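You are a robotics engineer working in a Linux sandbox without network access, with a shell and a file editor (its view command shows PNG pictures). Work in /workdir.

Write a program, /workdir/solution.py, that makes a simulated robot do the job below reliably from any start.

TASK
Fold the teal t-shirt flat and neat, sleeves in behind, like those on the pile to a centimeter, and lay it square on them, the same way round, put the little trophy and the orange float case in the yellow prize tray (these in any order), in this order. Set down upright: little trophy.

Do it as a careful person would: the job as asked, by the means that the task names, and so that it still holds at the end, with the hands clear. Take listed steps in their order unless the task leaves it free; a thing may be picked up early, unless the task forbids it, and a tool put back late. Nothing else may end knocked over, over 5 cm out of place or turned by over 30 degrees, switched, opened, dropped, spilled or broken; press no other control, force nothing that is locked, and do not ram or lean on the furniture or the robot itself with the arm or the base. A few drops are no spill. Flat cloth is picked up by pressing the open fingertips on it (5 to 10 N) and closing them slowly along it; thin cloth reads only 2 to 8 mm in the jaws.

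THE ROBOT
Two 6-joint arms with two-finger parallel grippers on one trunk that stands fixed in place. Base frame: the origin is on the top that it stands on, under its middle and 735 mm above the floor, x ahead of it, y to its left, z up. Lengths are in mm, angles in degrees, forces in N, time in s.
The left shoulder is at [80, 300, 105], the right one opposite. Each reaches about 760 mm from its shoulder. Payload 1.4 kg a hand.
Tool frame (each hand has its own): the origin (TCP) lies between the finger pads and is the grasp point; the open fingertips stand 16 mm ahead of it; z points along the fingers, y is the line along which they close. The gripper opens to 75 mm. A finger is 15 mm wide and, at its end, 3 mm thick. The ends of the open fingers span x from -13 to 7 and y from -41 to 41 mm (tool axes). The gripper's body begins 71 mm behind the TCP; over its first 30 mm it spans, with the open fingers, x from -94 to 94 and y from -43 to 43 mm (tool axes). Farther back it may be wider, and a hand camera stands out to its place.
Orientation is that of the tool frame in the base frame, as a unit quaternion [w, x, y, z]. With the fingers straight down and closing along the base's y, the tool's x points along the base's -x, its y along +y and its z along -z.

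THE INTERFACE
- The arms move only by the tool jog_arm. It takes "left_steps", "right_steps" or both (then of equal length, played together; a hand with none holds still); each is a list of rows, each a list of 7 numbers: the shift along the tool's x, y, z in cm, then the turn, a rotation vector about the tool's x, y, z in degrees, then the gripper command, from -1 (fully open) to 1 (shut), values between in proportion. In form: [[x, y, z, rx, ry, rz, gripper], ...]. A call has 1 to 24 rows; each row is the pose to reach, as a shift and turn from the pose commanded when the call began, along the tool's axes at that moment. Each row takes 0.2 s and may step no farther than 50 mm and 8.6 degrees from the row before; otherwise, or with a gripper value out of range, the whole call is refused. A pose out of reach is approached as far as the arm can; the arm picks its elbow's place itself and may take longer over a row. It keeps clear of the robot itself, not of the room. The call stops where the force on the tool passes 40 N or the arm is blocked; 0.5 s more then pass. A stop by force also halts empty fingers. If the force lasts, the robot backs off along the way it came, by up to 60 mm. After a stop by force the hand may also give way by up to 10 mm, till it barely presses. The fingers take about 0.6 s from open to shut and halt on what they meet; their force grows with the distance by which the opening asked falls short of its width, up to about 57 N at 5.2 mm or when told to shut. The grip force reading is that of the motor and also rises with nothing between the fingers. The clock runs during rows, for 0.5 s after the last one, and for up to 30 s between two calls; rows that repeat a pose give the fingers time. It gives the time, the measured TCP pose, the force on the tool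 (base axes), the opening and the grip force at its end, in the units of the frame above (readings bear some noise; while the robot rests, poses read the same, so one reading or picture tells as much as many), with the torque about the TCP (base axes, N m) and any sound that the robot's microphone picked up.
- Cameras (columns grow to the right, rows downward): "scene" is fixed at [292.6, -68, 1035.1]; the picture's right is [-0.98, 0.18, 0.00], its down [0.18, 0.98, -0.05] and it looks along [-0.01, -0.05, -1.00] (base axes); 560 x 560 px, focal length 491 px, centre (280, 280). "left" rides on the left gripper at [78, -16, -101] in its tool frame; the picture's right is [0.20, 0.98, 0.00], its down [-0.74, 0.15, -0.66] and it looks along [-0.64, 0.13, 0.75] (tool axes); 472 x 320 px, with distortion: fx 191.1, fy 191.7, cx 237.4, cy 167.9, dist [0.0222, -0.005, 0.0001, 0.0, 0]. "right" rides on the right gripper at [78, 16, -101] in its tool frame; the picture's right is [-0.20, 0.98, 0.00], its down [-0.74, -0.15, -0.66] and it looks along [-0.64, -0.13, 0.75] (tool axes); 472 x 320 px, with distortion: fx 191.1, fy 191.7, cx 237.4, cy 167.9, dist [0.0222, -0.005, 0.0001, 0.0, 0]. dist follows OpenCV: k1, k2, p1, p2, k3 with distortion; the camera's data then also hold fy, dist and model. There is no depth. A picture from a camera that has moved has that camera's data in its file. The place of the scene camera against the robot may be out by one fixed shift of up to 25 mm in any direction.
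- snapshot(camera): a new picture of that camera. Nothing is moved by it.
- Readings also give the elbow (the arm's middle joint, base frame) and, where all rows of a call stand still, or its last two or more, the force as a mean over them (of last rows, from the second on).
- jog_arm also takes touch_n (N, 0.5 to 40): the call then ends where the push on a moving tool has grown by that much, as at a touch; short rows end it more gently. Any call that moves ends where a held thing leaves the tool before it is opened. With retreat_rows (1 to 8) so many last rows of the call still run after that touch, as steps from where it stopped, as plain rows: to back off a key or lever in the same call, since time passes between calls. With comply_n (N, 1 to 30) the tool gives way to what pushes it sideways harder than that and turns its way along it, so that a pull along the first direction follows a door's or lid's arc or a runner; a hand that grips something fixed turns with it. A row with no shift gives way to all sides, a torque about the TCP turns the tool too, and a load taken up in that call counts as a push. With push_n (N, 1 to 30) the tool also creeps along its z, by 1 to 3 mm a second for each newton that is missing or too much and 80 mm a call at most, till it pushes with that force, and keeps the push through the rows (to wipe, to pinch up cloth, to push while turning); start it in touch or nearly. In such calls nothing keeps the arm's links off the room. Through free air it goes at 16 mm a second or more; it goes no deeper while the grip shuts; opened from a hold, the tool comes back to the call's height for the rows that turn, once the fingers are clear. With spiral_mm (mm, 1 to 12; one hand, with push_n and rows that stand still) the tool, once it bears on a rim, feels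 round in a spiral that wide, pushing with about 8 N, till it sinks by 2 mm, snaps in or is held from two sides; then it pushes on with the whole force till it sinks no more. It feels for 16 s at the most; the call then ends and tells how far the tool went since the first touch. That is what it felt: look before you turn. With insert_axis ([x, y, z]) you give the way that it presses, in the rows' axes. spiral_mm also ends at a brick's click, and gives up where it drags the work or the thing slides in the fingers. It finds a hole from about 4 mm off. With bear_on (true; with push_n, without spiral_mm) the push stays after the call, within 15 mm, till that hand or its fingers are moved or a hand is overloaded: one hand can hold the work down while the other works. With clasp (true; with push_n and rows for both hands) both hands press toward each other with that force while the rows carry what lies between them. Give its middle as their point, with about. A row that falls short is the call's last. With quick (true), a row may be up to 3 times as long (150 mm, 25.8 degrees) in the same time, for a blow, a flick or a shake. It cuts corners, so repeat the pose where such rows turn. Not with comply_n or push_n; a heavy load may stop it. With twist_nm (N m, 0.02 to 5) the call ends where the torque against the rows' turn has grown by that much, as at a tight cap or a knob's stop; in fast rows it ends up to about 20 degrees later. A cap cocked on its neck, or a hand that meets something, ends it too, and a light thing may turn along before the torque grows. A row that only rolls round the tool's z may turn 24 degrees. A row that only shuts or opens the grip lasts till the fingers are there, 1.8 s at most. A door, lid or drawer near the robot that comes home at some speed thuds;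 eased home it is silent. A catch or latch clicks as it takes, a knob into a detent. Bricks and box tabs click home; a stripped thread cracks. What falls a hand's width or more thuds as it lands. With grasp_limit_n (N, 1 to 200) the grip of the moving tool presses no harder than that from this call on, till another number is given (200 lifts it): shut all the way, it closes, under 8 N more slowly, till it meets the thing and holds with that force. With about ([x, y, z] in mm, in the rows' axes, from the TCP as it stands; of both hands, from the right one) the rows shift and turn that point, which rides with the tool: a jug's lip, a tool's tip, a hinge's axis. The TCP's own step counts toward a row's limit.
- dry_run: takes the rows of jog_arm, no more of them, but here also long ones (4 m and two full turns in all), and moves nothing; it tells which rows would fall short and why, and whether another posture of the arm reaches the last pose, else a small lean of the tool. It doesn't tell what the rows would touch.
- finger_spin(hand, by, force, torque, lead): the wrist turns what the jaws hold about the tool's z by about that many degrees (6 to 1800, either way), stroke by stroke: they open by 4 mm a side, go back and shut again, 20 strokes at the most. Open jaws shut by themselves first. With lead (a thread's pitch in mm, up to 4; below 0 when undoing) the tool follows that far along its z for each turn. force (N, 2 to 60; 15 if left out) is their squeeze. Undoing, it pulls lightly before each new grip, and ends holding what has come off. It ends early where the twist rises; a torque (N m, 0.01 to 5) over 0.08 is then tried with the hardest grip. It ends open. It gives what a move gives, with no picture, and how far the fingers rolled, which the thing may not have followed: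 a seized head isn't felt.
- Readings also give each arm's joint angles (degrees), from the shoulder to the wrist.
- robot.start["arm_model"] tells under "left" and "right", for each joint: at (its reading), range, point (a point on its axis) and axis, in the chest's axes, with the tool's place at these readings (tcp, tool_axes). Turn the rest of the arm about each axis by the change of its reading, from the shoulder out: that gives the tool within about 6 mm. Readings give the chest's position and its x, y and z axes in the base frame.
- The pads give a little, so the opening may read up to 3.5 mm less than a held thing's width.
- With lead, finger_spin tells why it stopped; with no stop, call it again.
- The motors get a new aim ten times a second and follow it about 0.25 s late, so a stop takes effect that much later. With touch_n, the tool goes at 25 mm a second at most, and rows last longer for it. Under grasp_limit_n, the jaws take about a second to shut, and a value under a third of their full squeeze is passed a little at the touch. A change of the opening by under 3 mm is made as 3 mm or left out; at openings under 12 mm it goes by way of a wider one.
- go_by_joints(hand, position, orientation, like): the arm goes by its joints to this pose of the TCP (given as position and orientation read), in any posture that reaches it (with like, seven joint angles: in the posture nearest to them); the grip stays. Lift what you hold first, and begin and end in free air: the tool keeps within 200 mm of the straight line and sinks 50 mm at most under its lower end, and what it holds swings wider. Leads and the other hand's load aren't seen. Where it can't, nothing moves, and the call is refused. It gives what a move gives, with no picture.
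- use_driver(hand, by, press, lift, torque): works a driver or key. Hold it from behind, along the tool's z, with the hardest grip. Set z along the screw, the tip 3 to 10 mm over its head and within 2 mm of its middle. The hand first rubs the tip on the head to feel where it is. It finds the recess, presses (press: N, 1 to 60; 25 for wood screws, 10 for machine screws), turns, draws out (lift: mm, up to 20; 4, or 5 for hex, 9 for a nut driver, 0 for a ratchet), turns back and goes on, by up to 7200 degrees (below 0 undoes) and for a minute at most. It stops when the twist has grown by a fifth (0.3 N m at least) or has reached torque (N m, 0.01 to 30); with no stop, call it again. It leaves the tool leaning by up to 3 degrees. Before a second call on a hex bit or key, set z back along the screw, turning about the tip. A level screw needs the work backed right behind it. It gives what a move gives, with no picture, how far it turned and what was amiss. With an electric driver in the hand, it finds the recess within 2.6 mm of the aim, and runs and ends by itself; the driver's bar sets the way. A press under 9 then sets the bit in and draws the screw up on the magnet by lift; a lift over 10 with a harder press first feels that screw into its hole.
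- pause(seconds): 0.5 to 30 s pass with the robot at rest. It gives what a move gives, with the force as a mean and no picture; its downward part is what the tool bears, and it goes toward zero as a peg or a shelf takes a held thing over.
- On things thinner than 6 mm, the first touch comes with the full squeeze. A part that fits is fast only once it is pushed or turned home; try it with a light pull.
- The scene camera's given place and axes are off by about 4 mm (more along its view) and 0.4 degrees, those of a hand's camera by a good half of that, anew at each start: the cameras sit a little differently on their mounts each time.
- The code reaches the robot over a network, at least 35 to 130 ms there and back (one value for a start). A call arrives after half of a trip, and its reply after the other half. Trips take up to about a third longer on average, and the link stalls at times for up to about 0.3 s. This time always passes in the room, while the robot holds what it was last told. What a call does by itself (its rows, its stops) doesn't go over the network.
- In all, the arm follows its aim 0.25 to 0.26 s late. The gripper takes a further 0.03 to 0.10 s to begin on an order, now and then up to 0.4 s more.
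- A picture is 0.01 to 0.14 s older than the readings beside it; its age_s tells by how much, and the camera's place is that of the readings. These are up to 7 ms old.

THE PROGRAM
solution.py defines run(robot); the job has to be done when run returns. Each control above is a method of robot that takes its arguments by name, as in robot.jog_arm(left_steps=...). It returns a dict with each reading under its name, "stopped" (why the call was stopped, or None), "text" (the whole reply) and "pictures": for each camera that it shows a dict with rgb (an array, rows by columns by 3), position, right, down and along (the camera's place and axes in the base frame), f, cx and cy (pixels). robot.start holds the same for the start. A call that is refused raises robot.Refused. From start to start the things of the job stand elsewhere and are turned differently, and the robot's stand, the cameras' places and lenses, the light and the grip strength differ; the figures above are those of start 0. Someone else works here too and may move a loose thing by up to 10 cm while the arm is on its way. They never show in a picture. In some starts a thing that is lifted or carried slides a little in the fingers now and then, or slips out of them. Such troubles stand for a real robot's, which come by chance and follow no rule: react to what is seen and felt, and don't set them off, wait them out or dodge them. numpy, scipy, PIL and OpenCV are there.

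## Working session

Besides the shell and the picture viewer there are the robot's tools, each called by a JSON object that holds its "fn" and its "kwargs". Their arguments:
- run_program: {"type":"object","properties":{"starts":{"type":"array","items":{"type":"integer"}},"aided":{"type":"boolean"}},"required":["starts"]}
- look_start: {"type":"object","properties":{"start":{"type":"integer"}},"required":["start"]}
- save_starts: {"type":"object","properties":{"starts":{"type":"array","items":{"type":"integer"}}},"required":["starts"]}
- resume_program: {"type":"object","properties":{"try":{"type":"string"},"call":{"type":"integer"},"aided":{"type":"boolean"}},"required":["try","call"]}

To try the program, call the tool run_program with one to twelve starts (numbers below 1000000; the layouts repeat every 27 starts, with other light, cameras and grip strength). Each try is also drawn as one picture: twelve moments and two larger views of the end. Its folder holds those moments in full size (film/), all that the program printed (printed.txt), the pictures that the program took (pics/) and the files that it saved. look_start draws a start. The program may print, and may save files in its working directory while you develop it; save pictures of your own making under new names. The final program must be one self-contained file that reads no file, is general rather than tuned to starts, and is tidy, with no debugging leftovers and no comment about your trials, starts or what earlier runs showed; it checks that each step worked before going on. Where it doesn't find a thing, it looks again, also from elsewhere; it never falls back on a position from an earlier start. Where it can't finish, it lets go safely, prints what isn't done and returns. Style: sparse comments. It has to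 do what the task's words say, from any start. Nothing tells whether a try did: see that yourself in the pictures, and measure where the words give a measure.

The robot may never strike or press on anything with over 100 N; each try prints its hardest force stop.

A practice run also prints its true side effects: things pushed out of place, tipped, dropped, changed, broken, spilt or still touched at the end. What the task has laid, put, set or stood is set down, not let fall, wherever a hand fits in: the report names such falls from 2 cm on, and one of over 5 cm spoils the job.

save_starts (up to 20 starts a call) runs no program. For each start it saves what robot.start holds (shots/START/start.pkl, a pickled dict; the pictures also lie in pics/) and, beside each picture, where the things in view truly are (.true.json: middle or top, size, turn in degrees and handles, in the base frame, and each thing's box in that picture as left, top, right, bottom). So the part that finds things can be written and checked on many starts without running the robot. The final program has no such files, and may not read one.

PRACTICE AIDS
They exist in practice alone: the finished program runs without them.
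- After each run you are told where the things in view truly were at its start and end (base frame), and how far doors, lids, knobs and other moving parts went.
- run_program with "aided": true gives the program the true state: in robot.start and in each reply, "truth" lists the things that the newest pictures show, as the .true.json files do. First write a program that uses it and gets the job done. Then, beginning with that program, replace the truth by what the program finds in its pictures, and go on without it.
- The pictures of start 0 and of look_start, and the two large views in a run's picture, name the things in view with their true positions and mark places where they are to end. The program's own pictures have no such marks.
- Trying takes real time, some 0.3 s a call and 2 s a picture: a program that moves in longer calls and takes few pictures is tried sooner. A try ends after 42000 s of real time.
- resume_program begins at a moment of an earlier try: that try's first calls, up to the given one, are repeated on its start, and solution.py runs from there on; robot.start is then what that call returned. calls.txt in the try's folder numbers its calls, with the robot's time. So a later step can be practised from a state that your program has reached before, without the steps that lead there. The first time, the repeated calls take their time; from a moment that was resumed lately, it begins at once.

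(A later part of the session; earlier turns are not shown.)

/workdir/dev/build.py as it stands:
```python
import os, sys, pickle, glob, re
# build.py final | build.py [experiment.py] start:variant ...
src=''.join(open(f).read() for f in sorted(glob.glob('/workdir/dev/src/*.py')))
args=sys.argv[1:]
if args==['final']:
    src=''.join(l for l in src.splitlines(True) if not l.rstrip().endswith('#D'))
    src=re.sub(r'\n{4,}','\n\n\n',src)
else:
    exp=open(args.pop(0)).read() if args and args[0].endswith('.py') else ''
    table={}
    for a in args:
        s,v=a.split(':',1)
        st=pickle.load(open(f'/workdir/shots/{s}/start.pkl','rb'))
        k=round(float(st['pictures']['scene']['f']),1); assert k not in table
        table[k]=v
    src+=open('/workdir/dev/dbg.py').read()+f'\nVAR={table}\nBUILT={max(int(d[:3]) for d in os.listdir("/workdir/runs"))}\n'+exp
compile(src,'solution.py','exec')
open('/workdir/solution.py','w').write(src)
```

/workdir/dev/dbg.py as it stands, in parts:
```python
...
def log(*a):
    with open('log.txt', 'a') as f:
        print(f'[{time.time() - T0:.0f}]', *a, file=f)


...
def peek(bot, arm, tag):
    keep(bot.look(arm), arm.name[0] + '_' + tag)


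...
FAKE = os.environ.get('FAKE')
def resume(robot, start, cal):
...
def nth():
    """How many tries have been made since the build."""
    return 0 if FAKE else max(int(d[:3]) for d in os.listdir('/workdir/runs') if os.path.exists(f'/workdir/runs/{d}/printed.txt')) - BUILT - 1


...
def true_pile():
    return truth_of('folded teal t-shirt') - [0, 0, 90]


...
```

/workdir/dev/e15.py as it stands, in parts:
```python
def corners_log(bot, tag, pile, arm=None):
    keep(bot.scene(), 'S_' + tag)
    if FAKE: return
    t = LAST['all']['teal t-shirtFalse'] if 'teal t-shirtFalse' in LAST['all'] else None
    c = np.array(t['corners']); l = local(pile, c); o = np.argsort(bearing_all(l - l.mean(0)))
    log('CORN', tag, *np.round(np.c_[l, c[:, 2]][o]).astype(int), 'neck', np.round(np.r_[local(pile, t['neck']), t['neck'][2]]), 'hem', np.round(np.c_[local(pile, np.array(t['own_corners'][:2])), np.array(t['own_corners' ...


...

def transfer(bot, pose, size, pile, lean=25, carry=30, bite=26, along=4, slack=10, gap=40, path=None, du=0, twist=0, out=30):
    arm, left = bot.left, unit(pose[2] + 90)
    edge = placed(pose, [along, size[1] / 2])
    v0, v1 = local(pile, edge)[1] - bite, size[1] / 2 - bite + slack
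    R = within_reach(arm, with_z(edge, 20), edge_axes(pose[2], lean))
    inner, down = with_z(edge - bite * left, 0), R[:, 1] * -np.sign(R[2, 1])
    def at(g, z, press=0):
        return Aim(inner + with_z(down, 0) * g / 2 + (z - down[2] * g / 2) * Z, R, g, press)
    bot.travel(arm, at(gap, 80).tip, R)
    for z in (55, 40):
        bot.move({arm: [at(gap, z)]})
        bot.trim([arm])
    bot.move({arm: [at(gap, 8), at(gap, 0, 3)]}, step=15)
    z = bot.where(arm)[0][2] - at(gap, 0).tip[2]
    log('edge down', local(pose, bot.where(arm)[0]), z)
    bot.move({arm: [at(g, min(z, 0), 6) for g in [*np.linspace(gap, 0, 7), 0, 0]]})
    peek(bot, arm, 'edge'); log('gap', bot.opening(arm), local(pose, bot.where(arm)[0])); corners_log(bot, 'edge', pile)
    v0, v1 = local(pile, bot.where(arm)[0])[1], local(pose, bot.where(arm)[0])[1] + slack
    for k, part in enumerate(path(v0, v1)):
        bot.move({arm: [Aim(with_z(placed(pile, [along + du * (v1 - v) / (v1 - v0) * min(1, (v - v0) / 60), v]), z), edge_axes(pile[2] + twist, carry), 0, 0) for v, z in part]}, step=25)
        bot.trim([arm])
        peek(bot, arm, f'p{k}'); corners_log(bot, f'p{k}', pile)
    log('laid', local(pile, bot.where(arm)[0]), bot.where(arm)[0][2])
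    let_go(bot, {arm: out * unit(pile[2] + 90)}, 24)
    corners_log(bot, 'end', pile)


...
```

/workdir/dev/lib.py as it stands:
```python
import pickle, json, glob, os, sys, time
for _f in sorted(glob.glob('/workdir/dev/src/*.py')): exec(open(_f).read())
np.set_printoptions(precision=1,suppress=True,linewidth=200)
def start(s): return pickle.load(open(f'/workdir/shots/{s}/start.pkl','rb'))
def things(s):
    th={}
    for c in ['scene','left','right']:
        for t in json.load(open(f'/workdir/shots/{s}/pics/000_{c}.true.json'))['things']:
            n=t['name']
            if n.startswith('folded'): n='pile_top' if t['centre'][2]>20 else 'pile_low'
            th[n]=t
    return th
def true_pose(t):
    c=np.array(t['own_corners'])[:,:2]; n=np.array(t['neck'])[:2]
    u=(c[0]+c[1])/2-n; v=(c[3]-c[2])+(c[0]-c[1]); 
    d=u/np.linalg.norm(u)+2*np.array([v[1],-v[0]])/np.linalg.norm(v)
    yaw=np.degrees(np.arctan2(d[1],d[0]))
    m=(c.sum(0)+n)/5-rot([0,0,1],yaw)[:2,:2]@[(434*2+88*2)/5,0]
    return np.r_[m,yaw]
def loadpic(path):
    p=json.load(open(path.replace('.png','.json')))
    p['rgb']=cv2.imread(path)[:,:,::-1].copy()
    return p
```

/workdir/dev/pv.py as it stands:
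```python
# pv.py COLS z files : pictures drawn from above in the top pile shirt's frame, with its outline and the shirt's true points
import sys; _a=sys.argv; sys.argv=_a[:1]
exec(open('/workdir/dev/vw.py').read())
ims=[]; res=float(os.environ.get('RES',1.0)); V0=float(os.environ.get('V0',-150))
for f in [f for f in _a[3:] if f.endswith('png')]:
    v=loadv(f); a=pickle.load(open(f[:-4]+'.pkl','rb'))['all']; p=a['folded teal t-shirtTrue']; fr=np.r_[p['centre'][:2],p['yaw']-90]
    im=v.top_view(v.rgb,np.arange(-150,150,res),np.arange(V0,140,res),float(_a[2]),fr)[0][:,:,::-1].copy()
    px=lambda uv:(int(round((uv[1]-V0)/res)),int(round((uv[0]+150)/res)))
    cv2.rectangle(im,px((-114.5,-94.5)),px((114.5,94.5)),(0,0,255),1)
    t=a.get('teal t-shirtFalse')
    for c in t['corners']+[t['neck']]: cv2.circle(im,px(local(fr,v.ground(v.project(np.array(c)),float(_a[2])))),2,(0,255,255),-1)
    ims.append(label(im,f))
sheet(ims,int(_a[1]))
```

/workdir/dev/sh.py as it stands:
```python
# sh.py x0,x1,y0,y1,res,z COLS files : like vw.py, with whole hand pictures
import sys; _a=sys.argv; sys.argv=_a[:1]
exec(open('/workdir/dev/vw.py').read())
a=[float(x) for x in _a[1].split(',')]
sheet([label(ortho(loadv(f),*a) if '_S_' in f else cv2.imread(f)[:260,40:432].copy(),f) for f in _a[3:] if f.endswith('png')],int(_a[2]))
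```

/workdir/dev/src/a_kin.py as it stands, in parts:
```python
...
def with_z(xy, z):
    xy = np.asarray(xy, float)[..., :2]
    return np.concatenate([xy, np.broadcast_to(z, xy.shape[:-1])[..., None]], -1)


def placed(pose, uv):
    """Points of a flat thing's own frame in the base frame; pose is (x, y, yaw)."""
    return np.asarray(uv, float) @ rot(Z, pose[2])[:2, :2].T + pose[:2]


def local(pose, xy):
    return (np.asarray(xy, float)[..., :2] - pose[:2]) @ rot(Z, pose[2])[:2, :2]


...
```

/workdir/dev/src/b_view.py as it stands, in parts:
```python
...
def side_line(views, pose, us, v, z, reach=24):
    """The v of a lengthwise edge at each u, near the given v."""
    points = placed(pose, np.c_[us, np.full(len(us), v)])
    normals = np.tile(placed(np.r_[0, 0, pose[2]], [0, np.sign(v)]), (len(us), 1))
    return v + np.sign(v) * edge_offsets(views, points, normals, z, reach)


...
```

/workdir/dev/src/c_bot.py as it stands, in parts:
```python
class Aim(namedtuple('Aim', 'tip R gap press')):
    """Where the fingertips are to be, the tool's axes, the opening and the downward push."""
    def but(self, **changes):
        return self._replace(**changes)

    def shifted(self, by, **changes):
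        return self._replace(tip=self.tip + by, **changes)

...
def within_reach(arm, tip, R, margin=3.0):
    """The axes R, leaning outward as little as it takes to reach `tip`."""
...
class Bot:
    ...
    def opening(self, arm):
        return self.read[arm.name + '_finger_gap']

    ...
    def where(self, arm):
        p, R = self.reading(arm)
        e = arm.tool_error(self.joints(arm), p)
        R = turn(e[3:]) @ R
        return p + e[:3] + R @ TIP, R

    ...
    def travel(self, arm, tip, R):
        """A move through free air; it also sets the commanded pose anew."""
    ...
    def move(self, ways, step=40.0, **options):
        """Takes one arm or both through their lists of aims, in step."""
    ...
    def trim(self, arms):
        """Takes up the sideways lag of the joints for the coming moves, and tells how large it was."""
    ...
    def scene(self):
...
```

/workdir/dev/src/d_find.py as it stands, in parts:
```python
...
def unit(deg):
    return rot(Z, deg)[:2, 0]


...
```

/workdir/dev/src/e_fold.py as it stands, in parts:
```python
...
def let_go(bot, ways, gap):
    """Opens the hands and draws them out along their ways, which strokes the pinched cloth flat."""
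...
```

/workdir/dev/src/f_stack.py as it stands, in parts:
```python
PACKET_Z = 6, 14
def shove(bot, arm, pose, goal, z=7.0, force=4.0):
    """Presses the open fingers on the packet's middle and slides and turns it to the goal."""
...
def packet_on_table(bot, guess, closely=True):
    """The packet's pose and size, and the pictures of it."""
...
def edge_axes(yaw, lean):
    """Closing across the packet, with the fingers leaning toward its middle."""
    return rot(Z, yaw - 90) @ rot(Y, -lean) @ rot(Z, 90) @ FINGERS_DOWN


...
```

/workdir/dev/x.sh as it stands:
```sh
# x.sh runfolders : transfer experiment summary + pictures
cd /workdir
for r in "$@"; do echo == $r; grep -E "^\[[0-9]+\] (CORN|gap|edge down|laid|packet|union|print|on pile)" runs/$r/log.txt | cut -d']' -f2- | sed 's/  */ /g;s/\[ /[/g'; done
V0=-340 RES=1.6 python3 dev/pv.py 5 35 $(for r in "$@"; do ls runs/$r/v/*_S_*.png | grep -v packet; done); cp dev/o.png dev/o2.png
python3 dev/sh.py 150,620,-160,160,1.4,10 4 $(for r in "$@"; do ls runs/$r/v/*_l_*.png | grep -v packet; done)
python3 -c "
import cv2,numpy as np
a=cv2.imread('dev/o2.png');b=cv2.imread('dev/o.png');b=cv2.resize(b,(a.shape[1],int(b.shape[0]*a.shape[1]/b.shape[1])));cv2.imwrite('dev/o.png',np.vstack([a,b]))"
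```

```bash
cd /workdir; bash dev/x.sh 030_start7 031_start7
```

```text
== 030_start7
 edge down [4. 85.9] -1.2002247414208433
 gap 7.6 [3.6 66.8]
 CORN edge [-109 -296 15] [71 -340 18] [80 -145 24] [-83 -124 27] neck [-104. -201. 4.] hem [-92. -221. 20. -105. -187. 2.] top 39.0 pile [0. 0.] 0
 CORN p0 [-96 -118 10] [-31 -199 9] [135 -93 46] [-58 28 95] neck [-68. -63. 55.] hem [-46. -154. 28. -90. -121. 2.] top 182.0 pile [0. 0.] 0
 CORN p1 [-33 -194 7] [133 -93 48] [34 72 66] [-79 44 45] neck [-72. -39. 49.] hem [-46. -148. 32. -88. -120. 13.] top 88.0 pile [0. 0.] 0
 CORN p2 [-34 -183 7] [134 -84 54] [34 82 63] [-87 58 45] neck [-76. -25. 48.] hem [-46. -140. 34. -80. -110. 17.] top 85.0 pile [0. 0.] 0
 laid [3.9 69.4] 54.87082642458659
 CORN end [-34 -183 7] [135 -86 53] [40 96 63] [-87 60 45] neck [-75. -25. 48.] hem [-46. -140. 34. -80. -110. 17.] top 76.0 pile [0. 0.] 0
== 031_start7
 edge down [3.7 86.9] -0.8194786266264664
 gap 7.6 [3.3 67.3]
 CORN edge [-109 -297 15] [71 -341 18] [80 -145 24] [-83 -125 27] neck [-105. -202. 4.] hem [-91. -222. 20. -104. -188. 2.] top 39.0 pile [0. 0.] 0
 CORN p0 [-106 -153 3] [-52 -227 10] [131 -148 35] [-53 -11 92] neck [-67. -98. 41.] hem [-53. -173. 26. -106. -153. 3.] top 170.0 pile [0. 0.] 0
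 CORN p1 [-52 -227 10] [134 -145 15] [37 2 61] [-88 -39 60] neck [-67. -99. 41.] hem [-53. -175. 27. -106. -154. 4.] top 86.0 pile [0. 0.] 0
 CORN p2 [-37 -209 4] [121 -101 55] [36 69 67] [-94 47 46] neck [-91. -34. 50.] hem [-56. -152. 25. -105. -109. 9.] top 86.0 pile [0. 0.] 0
 laid [2.3 60.1] 56.41488063648499
 CORN end [-37 -209 5] [125 -106 45] [44 72 62] [-93 50 46] neck [-90. -36. 49.] hem [-56. -153. 23. -104. -108. 7.] top 81.0 pile [0. 0.] 0
```

View /workdir/dev/o.png

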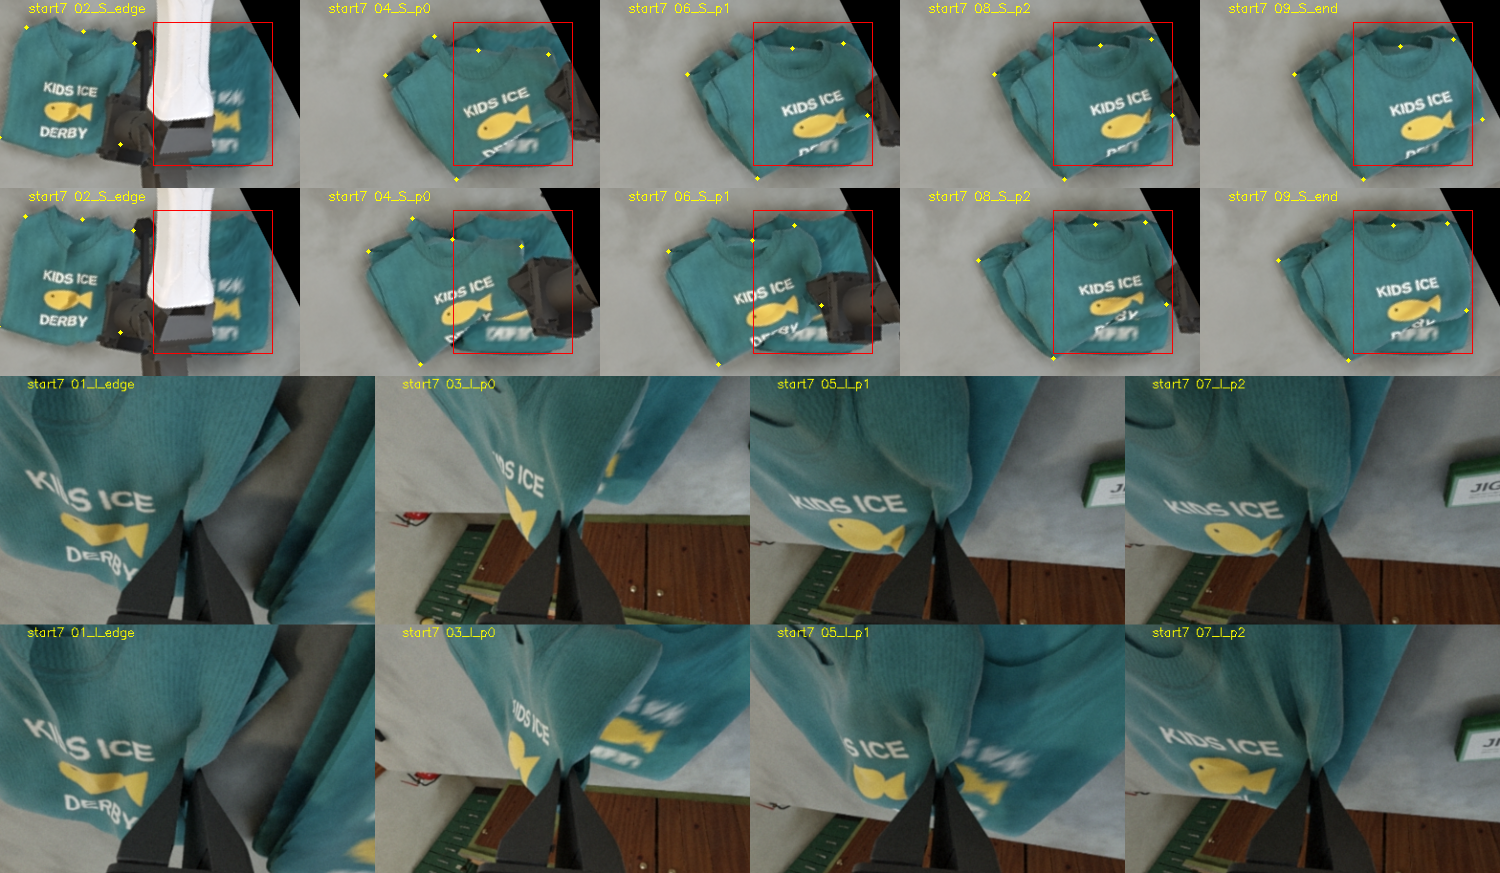

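```bash
cd /workdir
python3 - <<'E'
s=open('dev/e15.py').read()
s=s[:s.index('def transfer')]+'''def grip_edge(bot, pose, edge_v, lean, push, gap, along=6, press=6):
    arm, left = bot.left, unit(pose[2] + 90)
    edge = placed(pose, [along, edge_v])
    R = within_reach(arm, with_z(edge, 20), edge_axes(pose[2], lean))
    down = R[:, 1] * -np.sign(R[2, 1])
    def at(inside, z, g=gap, press=0):
        return Aim(with_z(edge - inside * left, z) - down * g / 2, R, g, press)
    bot.travel(arm, at(-10, 70).tip, R)
    for z in (45, 32):
        bot.move({arm: [at(-10, z)]})
        bot.trim([arm])
    bot.move({arm: [at(-10, 8), at(-10, 0, press=2.5)]}, step=15)
    z = bot.where(arm)[0][2] - at(0, 0).tip[2]
    bot.move({arm: [at(push, z, press=2.5)]}, step=8)
    log('edge down', local(pose, bot.where(arm)[0] + down * gap / 2), z, 'edge', edge_v)
    peek(bot, arm, 'pushed')
    bot.move({arm: [at(push, z, g, press) for g in [*np.linspace(gap, 0, 8), 0, 0]]})
    log('gap', bot.opening(arm), local(pose, bot.where(arm)[0]), bot.where(arm)[0][2] - z)


def run(robot):
    bot = resume(robot, 7, '025_start7')
    bot.scene()
    pile, arm = true_pile(), bot.left
    pose, size = np.array([389.8, 120.4, -33.2]), np.array([220.2, 199.1])
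    goal = np.r_[placed(pile, [0, -285]), pile[2]]
    shove(bot, arm, pose, goal)
    pose = goal
    for lean, push, gap in [[(30, 8, 50), (42, 14, 48), (54, 20, 44)], [(54, 24, 44), (42, 20, 48), (22, 10, 54)]][nth()]:
        pose, size, _ = packet_on_table(bot, pose, False)
        v = np.nanmedian(side_line([bot.scene()], pose, np.arange(-15., 26, 4), 95, PACKET_Z)) if not FAKE else 95
        corners_log(bot, 'before', pose)
        grip_edge(bot, pose, v, lean, push, gap)
        start = arm.aim.but(press=0)
        up = Aim(with_z(placed(pose, [6, v - 40]), 95), edge_axes(pose[2], 50), 0, 0)
        bot.move({arm: [start.shifted(25 * Z), up]}, step=25)
        peek(bot, arm, f'up{lean}'); corners_log(bot, f'up{lean}', pose)
        bot.move({arm: [start.shifted(with_z(10 * unit(pose[2] + 90), 14))]}, step=25)
        let_go(bot, {arm: 25 * unit(pose[2] + 90)}, 24)
'''
open('dev/e16.py','w').write(s)
E
python3 dev/build.py dev/e16.py && python3 dev/fake.py 7 | tail -3
```

```text
[2] edge down [ 4.5 77.6] -8.36552969284799 edge 95
[2] gap 3.5 [ 2.2 81. ] 5.2928125685399685
7 calls 50 t 64
```

{"fn": "resume_program", "kwargs": {"try": "025_start7", "call": 193, "aided": true}}

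```text
start 7: the program ran to its end; ended at 279 s after 82 calls; force stops 0; side effects: none; picture: runs/032_start7/film.png
truly, at the start (base frame, mm): teal t-shirt middle [406.0, -60.0, 2.0], its own corners (two of the hem, then the upper outer ends) [[637.0, 107.0, 2.0], [637.0, -226.0, 2.0], [291.0, -312.0, 3.0], [291.0, 192.0, 3.0]], the middle of its top edge [203.0, -60.0, 2.0], 100% lying open; little trophy middle [521.0, -291.0, 26.0], turned 59.0 degrees; derby tray top [376.0, -390.0, 4.0], turned 80.0 degrees; orange float case middle [518.0, -419.0, 11.0], turned 113.0 degrees; folded teal t-shirt middle [482.0, 328.0, 31.0], turned 68.0 degrees; folded teal t-shirt middle [484.0, 319.0, 10.0], turned 65.0 degrees; sinker tin middle [352.0, 505.0, 8.0], turned 90.0 degrees; spoon case middle [442.0, 507.0, 8.0], turned 82.0 degrees; jig case middle [532.0, 510.0, 8.0], turned 96.0 degrees; yellow prize tray middle [376.0, -390.0, 14.0], turned 80.0 degrees; flat box left back ear middle [355.0, 591.0, 2.0], turned to 0.0 degrees (shut 90.0, open 0.0); flat box left side middle [449.0, 591.0, 2.0], turned to 0.0 degrees (shut 90.0, open 0.0); flat box left front ear middle [545.0, 591.0, 2.0], turned to -0.0 degrees (shut 90.0, open 0.0); flat box middle [449.0, 705.0, 2.0], turned 90.0 degrees; flat box front wall middle [543.0, 705.0, 2.0], turned to -0.0 degrees (shut 90.0, open 0.0)
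truly, at the end (base frame, mm): teal t-shirt middle [389.0, 91.0, 16.0], its own corners (two of the hem, then the upper outer ends) [[297.0, 95.0, 19.0], [283.0, 126.0, 2.0], [387.0, 83.0, 5.0], [356.0, 109.0, 21.0]], the middle of its top edge [288.0, 127.0, 10.0], 28% lying open; little trophy middle [521.0, -291.0, 26.0], turned 59.0 degrees; derby tray top [376.0, -390.0, 4.0], turned 80.0 degrees; orange float case middle [518.0, -419.0, 11.0], turned 113.0 degrees; yellow prize tray middle [376.0, -390.0, 14.0], turned 80.0 degrees; folded teal t-shirt middle [479.0, 304.0, 31.0], turned 66.0 degrees; folded teal t-shirt middle [481.0, 295.0, 10.0], turned 64.0 degrees
truly, parts that move: flat box left back ear turns from 90 (shut) to 0 (open) degrees: 0 at the start, 0 to 0 on the way, 0 at the end; flat box left side turns from 90 (shut) to 0 (open) degrees: 0 at the start, 0 to 0 on the way, 0 at the end; flat box left front ear turns from 90 (shut) to 0 (open) degrees: -0 at the start, -0 to -0 on the way, -0 at the end; flat box front wall turns from 90 (shut) to 0 (open) degrees: -0 at the start, -0 to -0 on the way, -0 at the end
```

```bash
cd /workdir; grep -E "^\[[0-9]+\] (CORN|gap|edge down|laid|packet)" runs/032_start7/log.txt | cut -d']' -f2- | sed 's/  */ /g;s/\[ /[/g;s/pile.*//'; python3 dev/sh.py 150,620,-160,160,1.4,10 3 runs/032_start7/v/*_l_pushed.png runs/032_start7/v/*_l_up*.png
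```

```text
 packet [374.7 70.2 -16.6] [220.3 198.7] 2.7631471343712364
 CORN before [-90 -85 15] [95 -103 17] [84 91 13] [-95 80 26] neck [-100. 8. 4.] hem [-84. -11. 21. -103. 21. 2.] top 39.0 
 edge down [5.9 103.8] -2.8078318320119635 edge 95.89237876349654
 gap 6.5 [4.1 86.8] 1.3602669451828842
 CORN up30 [-91 -83 14] [94 -101 20] [82 64 52] [-57 109 4] neck [-95. 16. 14.] hem [-83. -7. 24. -103. 25. 2.] top 112.0 
 packet [378.6 81.4 -17.4] [215.6 210.5] 2.5194231124224067
 CORN before [-88 -93 15] [98 -103 22] [76 99 15] [-75 93 23] neck [-101. 4. 5.] hem [-84. -16. 19. -103. 12. 2.] top 45.0 
 edge down [6.4 99.6] 2.2365811668794287 edge 106.71560044316357
 gap 4.4 [3.8 90.7] -2.964701581540881
 CORN up42 [-82 -90 9] [98 -92 25] [80 74 50] [-68 97 12] neck [-96. 14. 14.] hem [-83. -13. 21. -104. 14. 2.] top 111.0 
 packet [381.3 90.8 -13.3] [217. 209.9] 2.484762291751321
 CORN before [-85 -97 3] [94 -107 23] [80 98 14] [-63 93 21] neck [-100. 12. 9.] hem [-83. -14. 19. -103. 12. 2.] top 49.0 
 edge down [7.9 94.7] 17.23866073326989 edge 109.74798796329526
 gap 3.1 [4.3 90.5] -1.6907172563157005
 CORN up54 [-84 -97 3] [94 -106 25] [87 64 30] [-62 92 12] neck [-94. 15. 16.] hem [-83. -14. 21. -103. 12. 2.] top 106.0 
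```

View /workdir/dev/o.png

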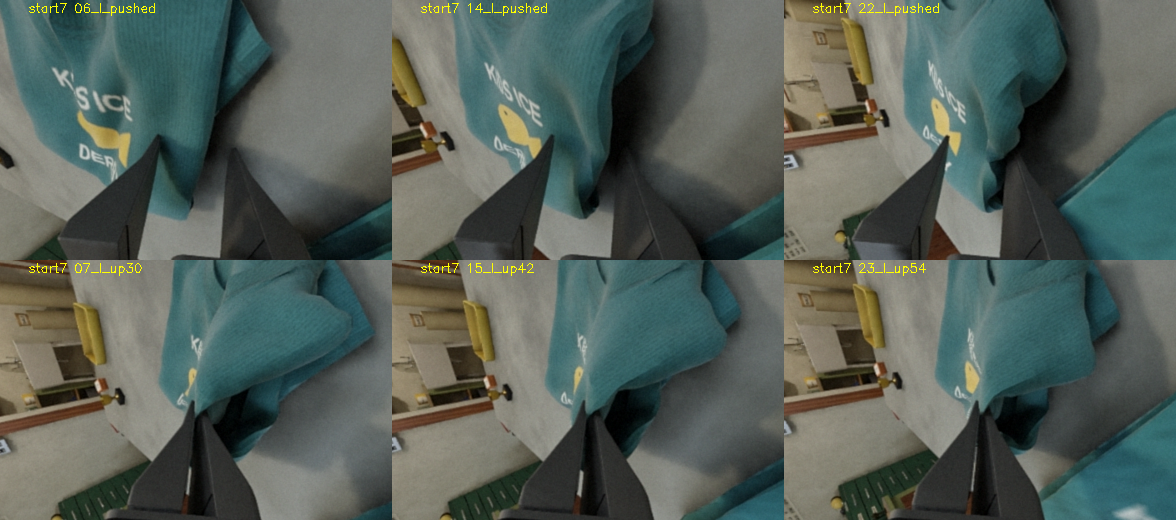

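```bash
cd /workdir; ls; ls dev dev/src; wc -l dev/src/*
```

```text
dev
pics
runs
shots
solution.py
start0
dev:
base.py
build.py
cal0.py
co.py
d_find_old.txt
dbg.py
e1.py
e10.py
e11.py
e12.py
e13.py
e14.py
e15.py
e16.py
e2.py
e3.py
e4.py
e5.py
e6.py
e7.py
e8.py
e9.py
fake.py
kin.py
lib.py
m0.png
m1.png
m2.png
mont.py
mot.py
o.png
o2.png
pl.py
pnp.pkl
pv.py
sh.py
src
t1.py
t10.py
t2.py
t3.py
t4.py
t5.py
t6.py
t7.py
t8.py
t9.py
tmpl.py
tr.py
view.py
vis.py
vw.py
x.sh
zz.py

dev/src:
a_kin.py
b_view.py
c_bot.py
d_find.py
e_fold.py
f_stack.py
g_main.py
  171 dev/src/a_kin.py
  248 dev/src/b_view.py
  210 dev/src/c_bot.py
  219 dev/src/d_find.py
  248 dev/src/e_fold.py
  122 dev/src/f_stack.py
  197 dev/src/g_main.py
 1415 total
```

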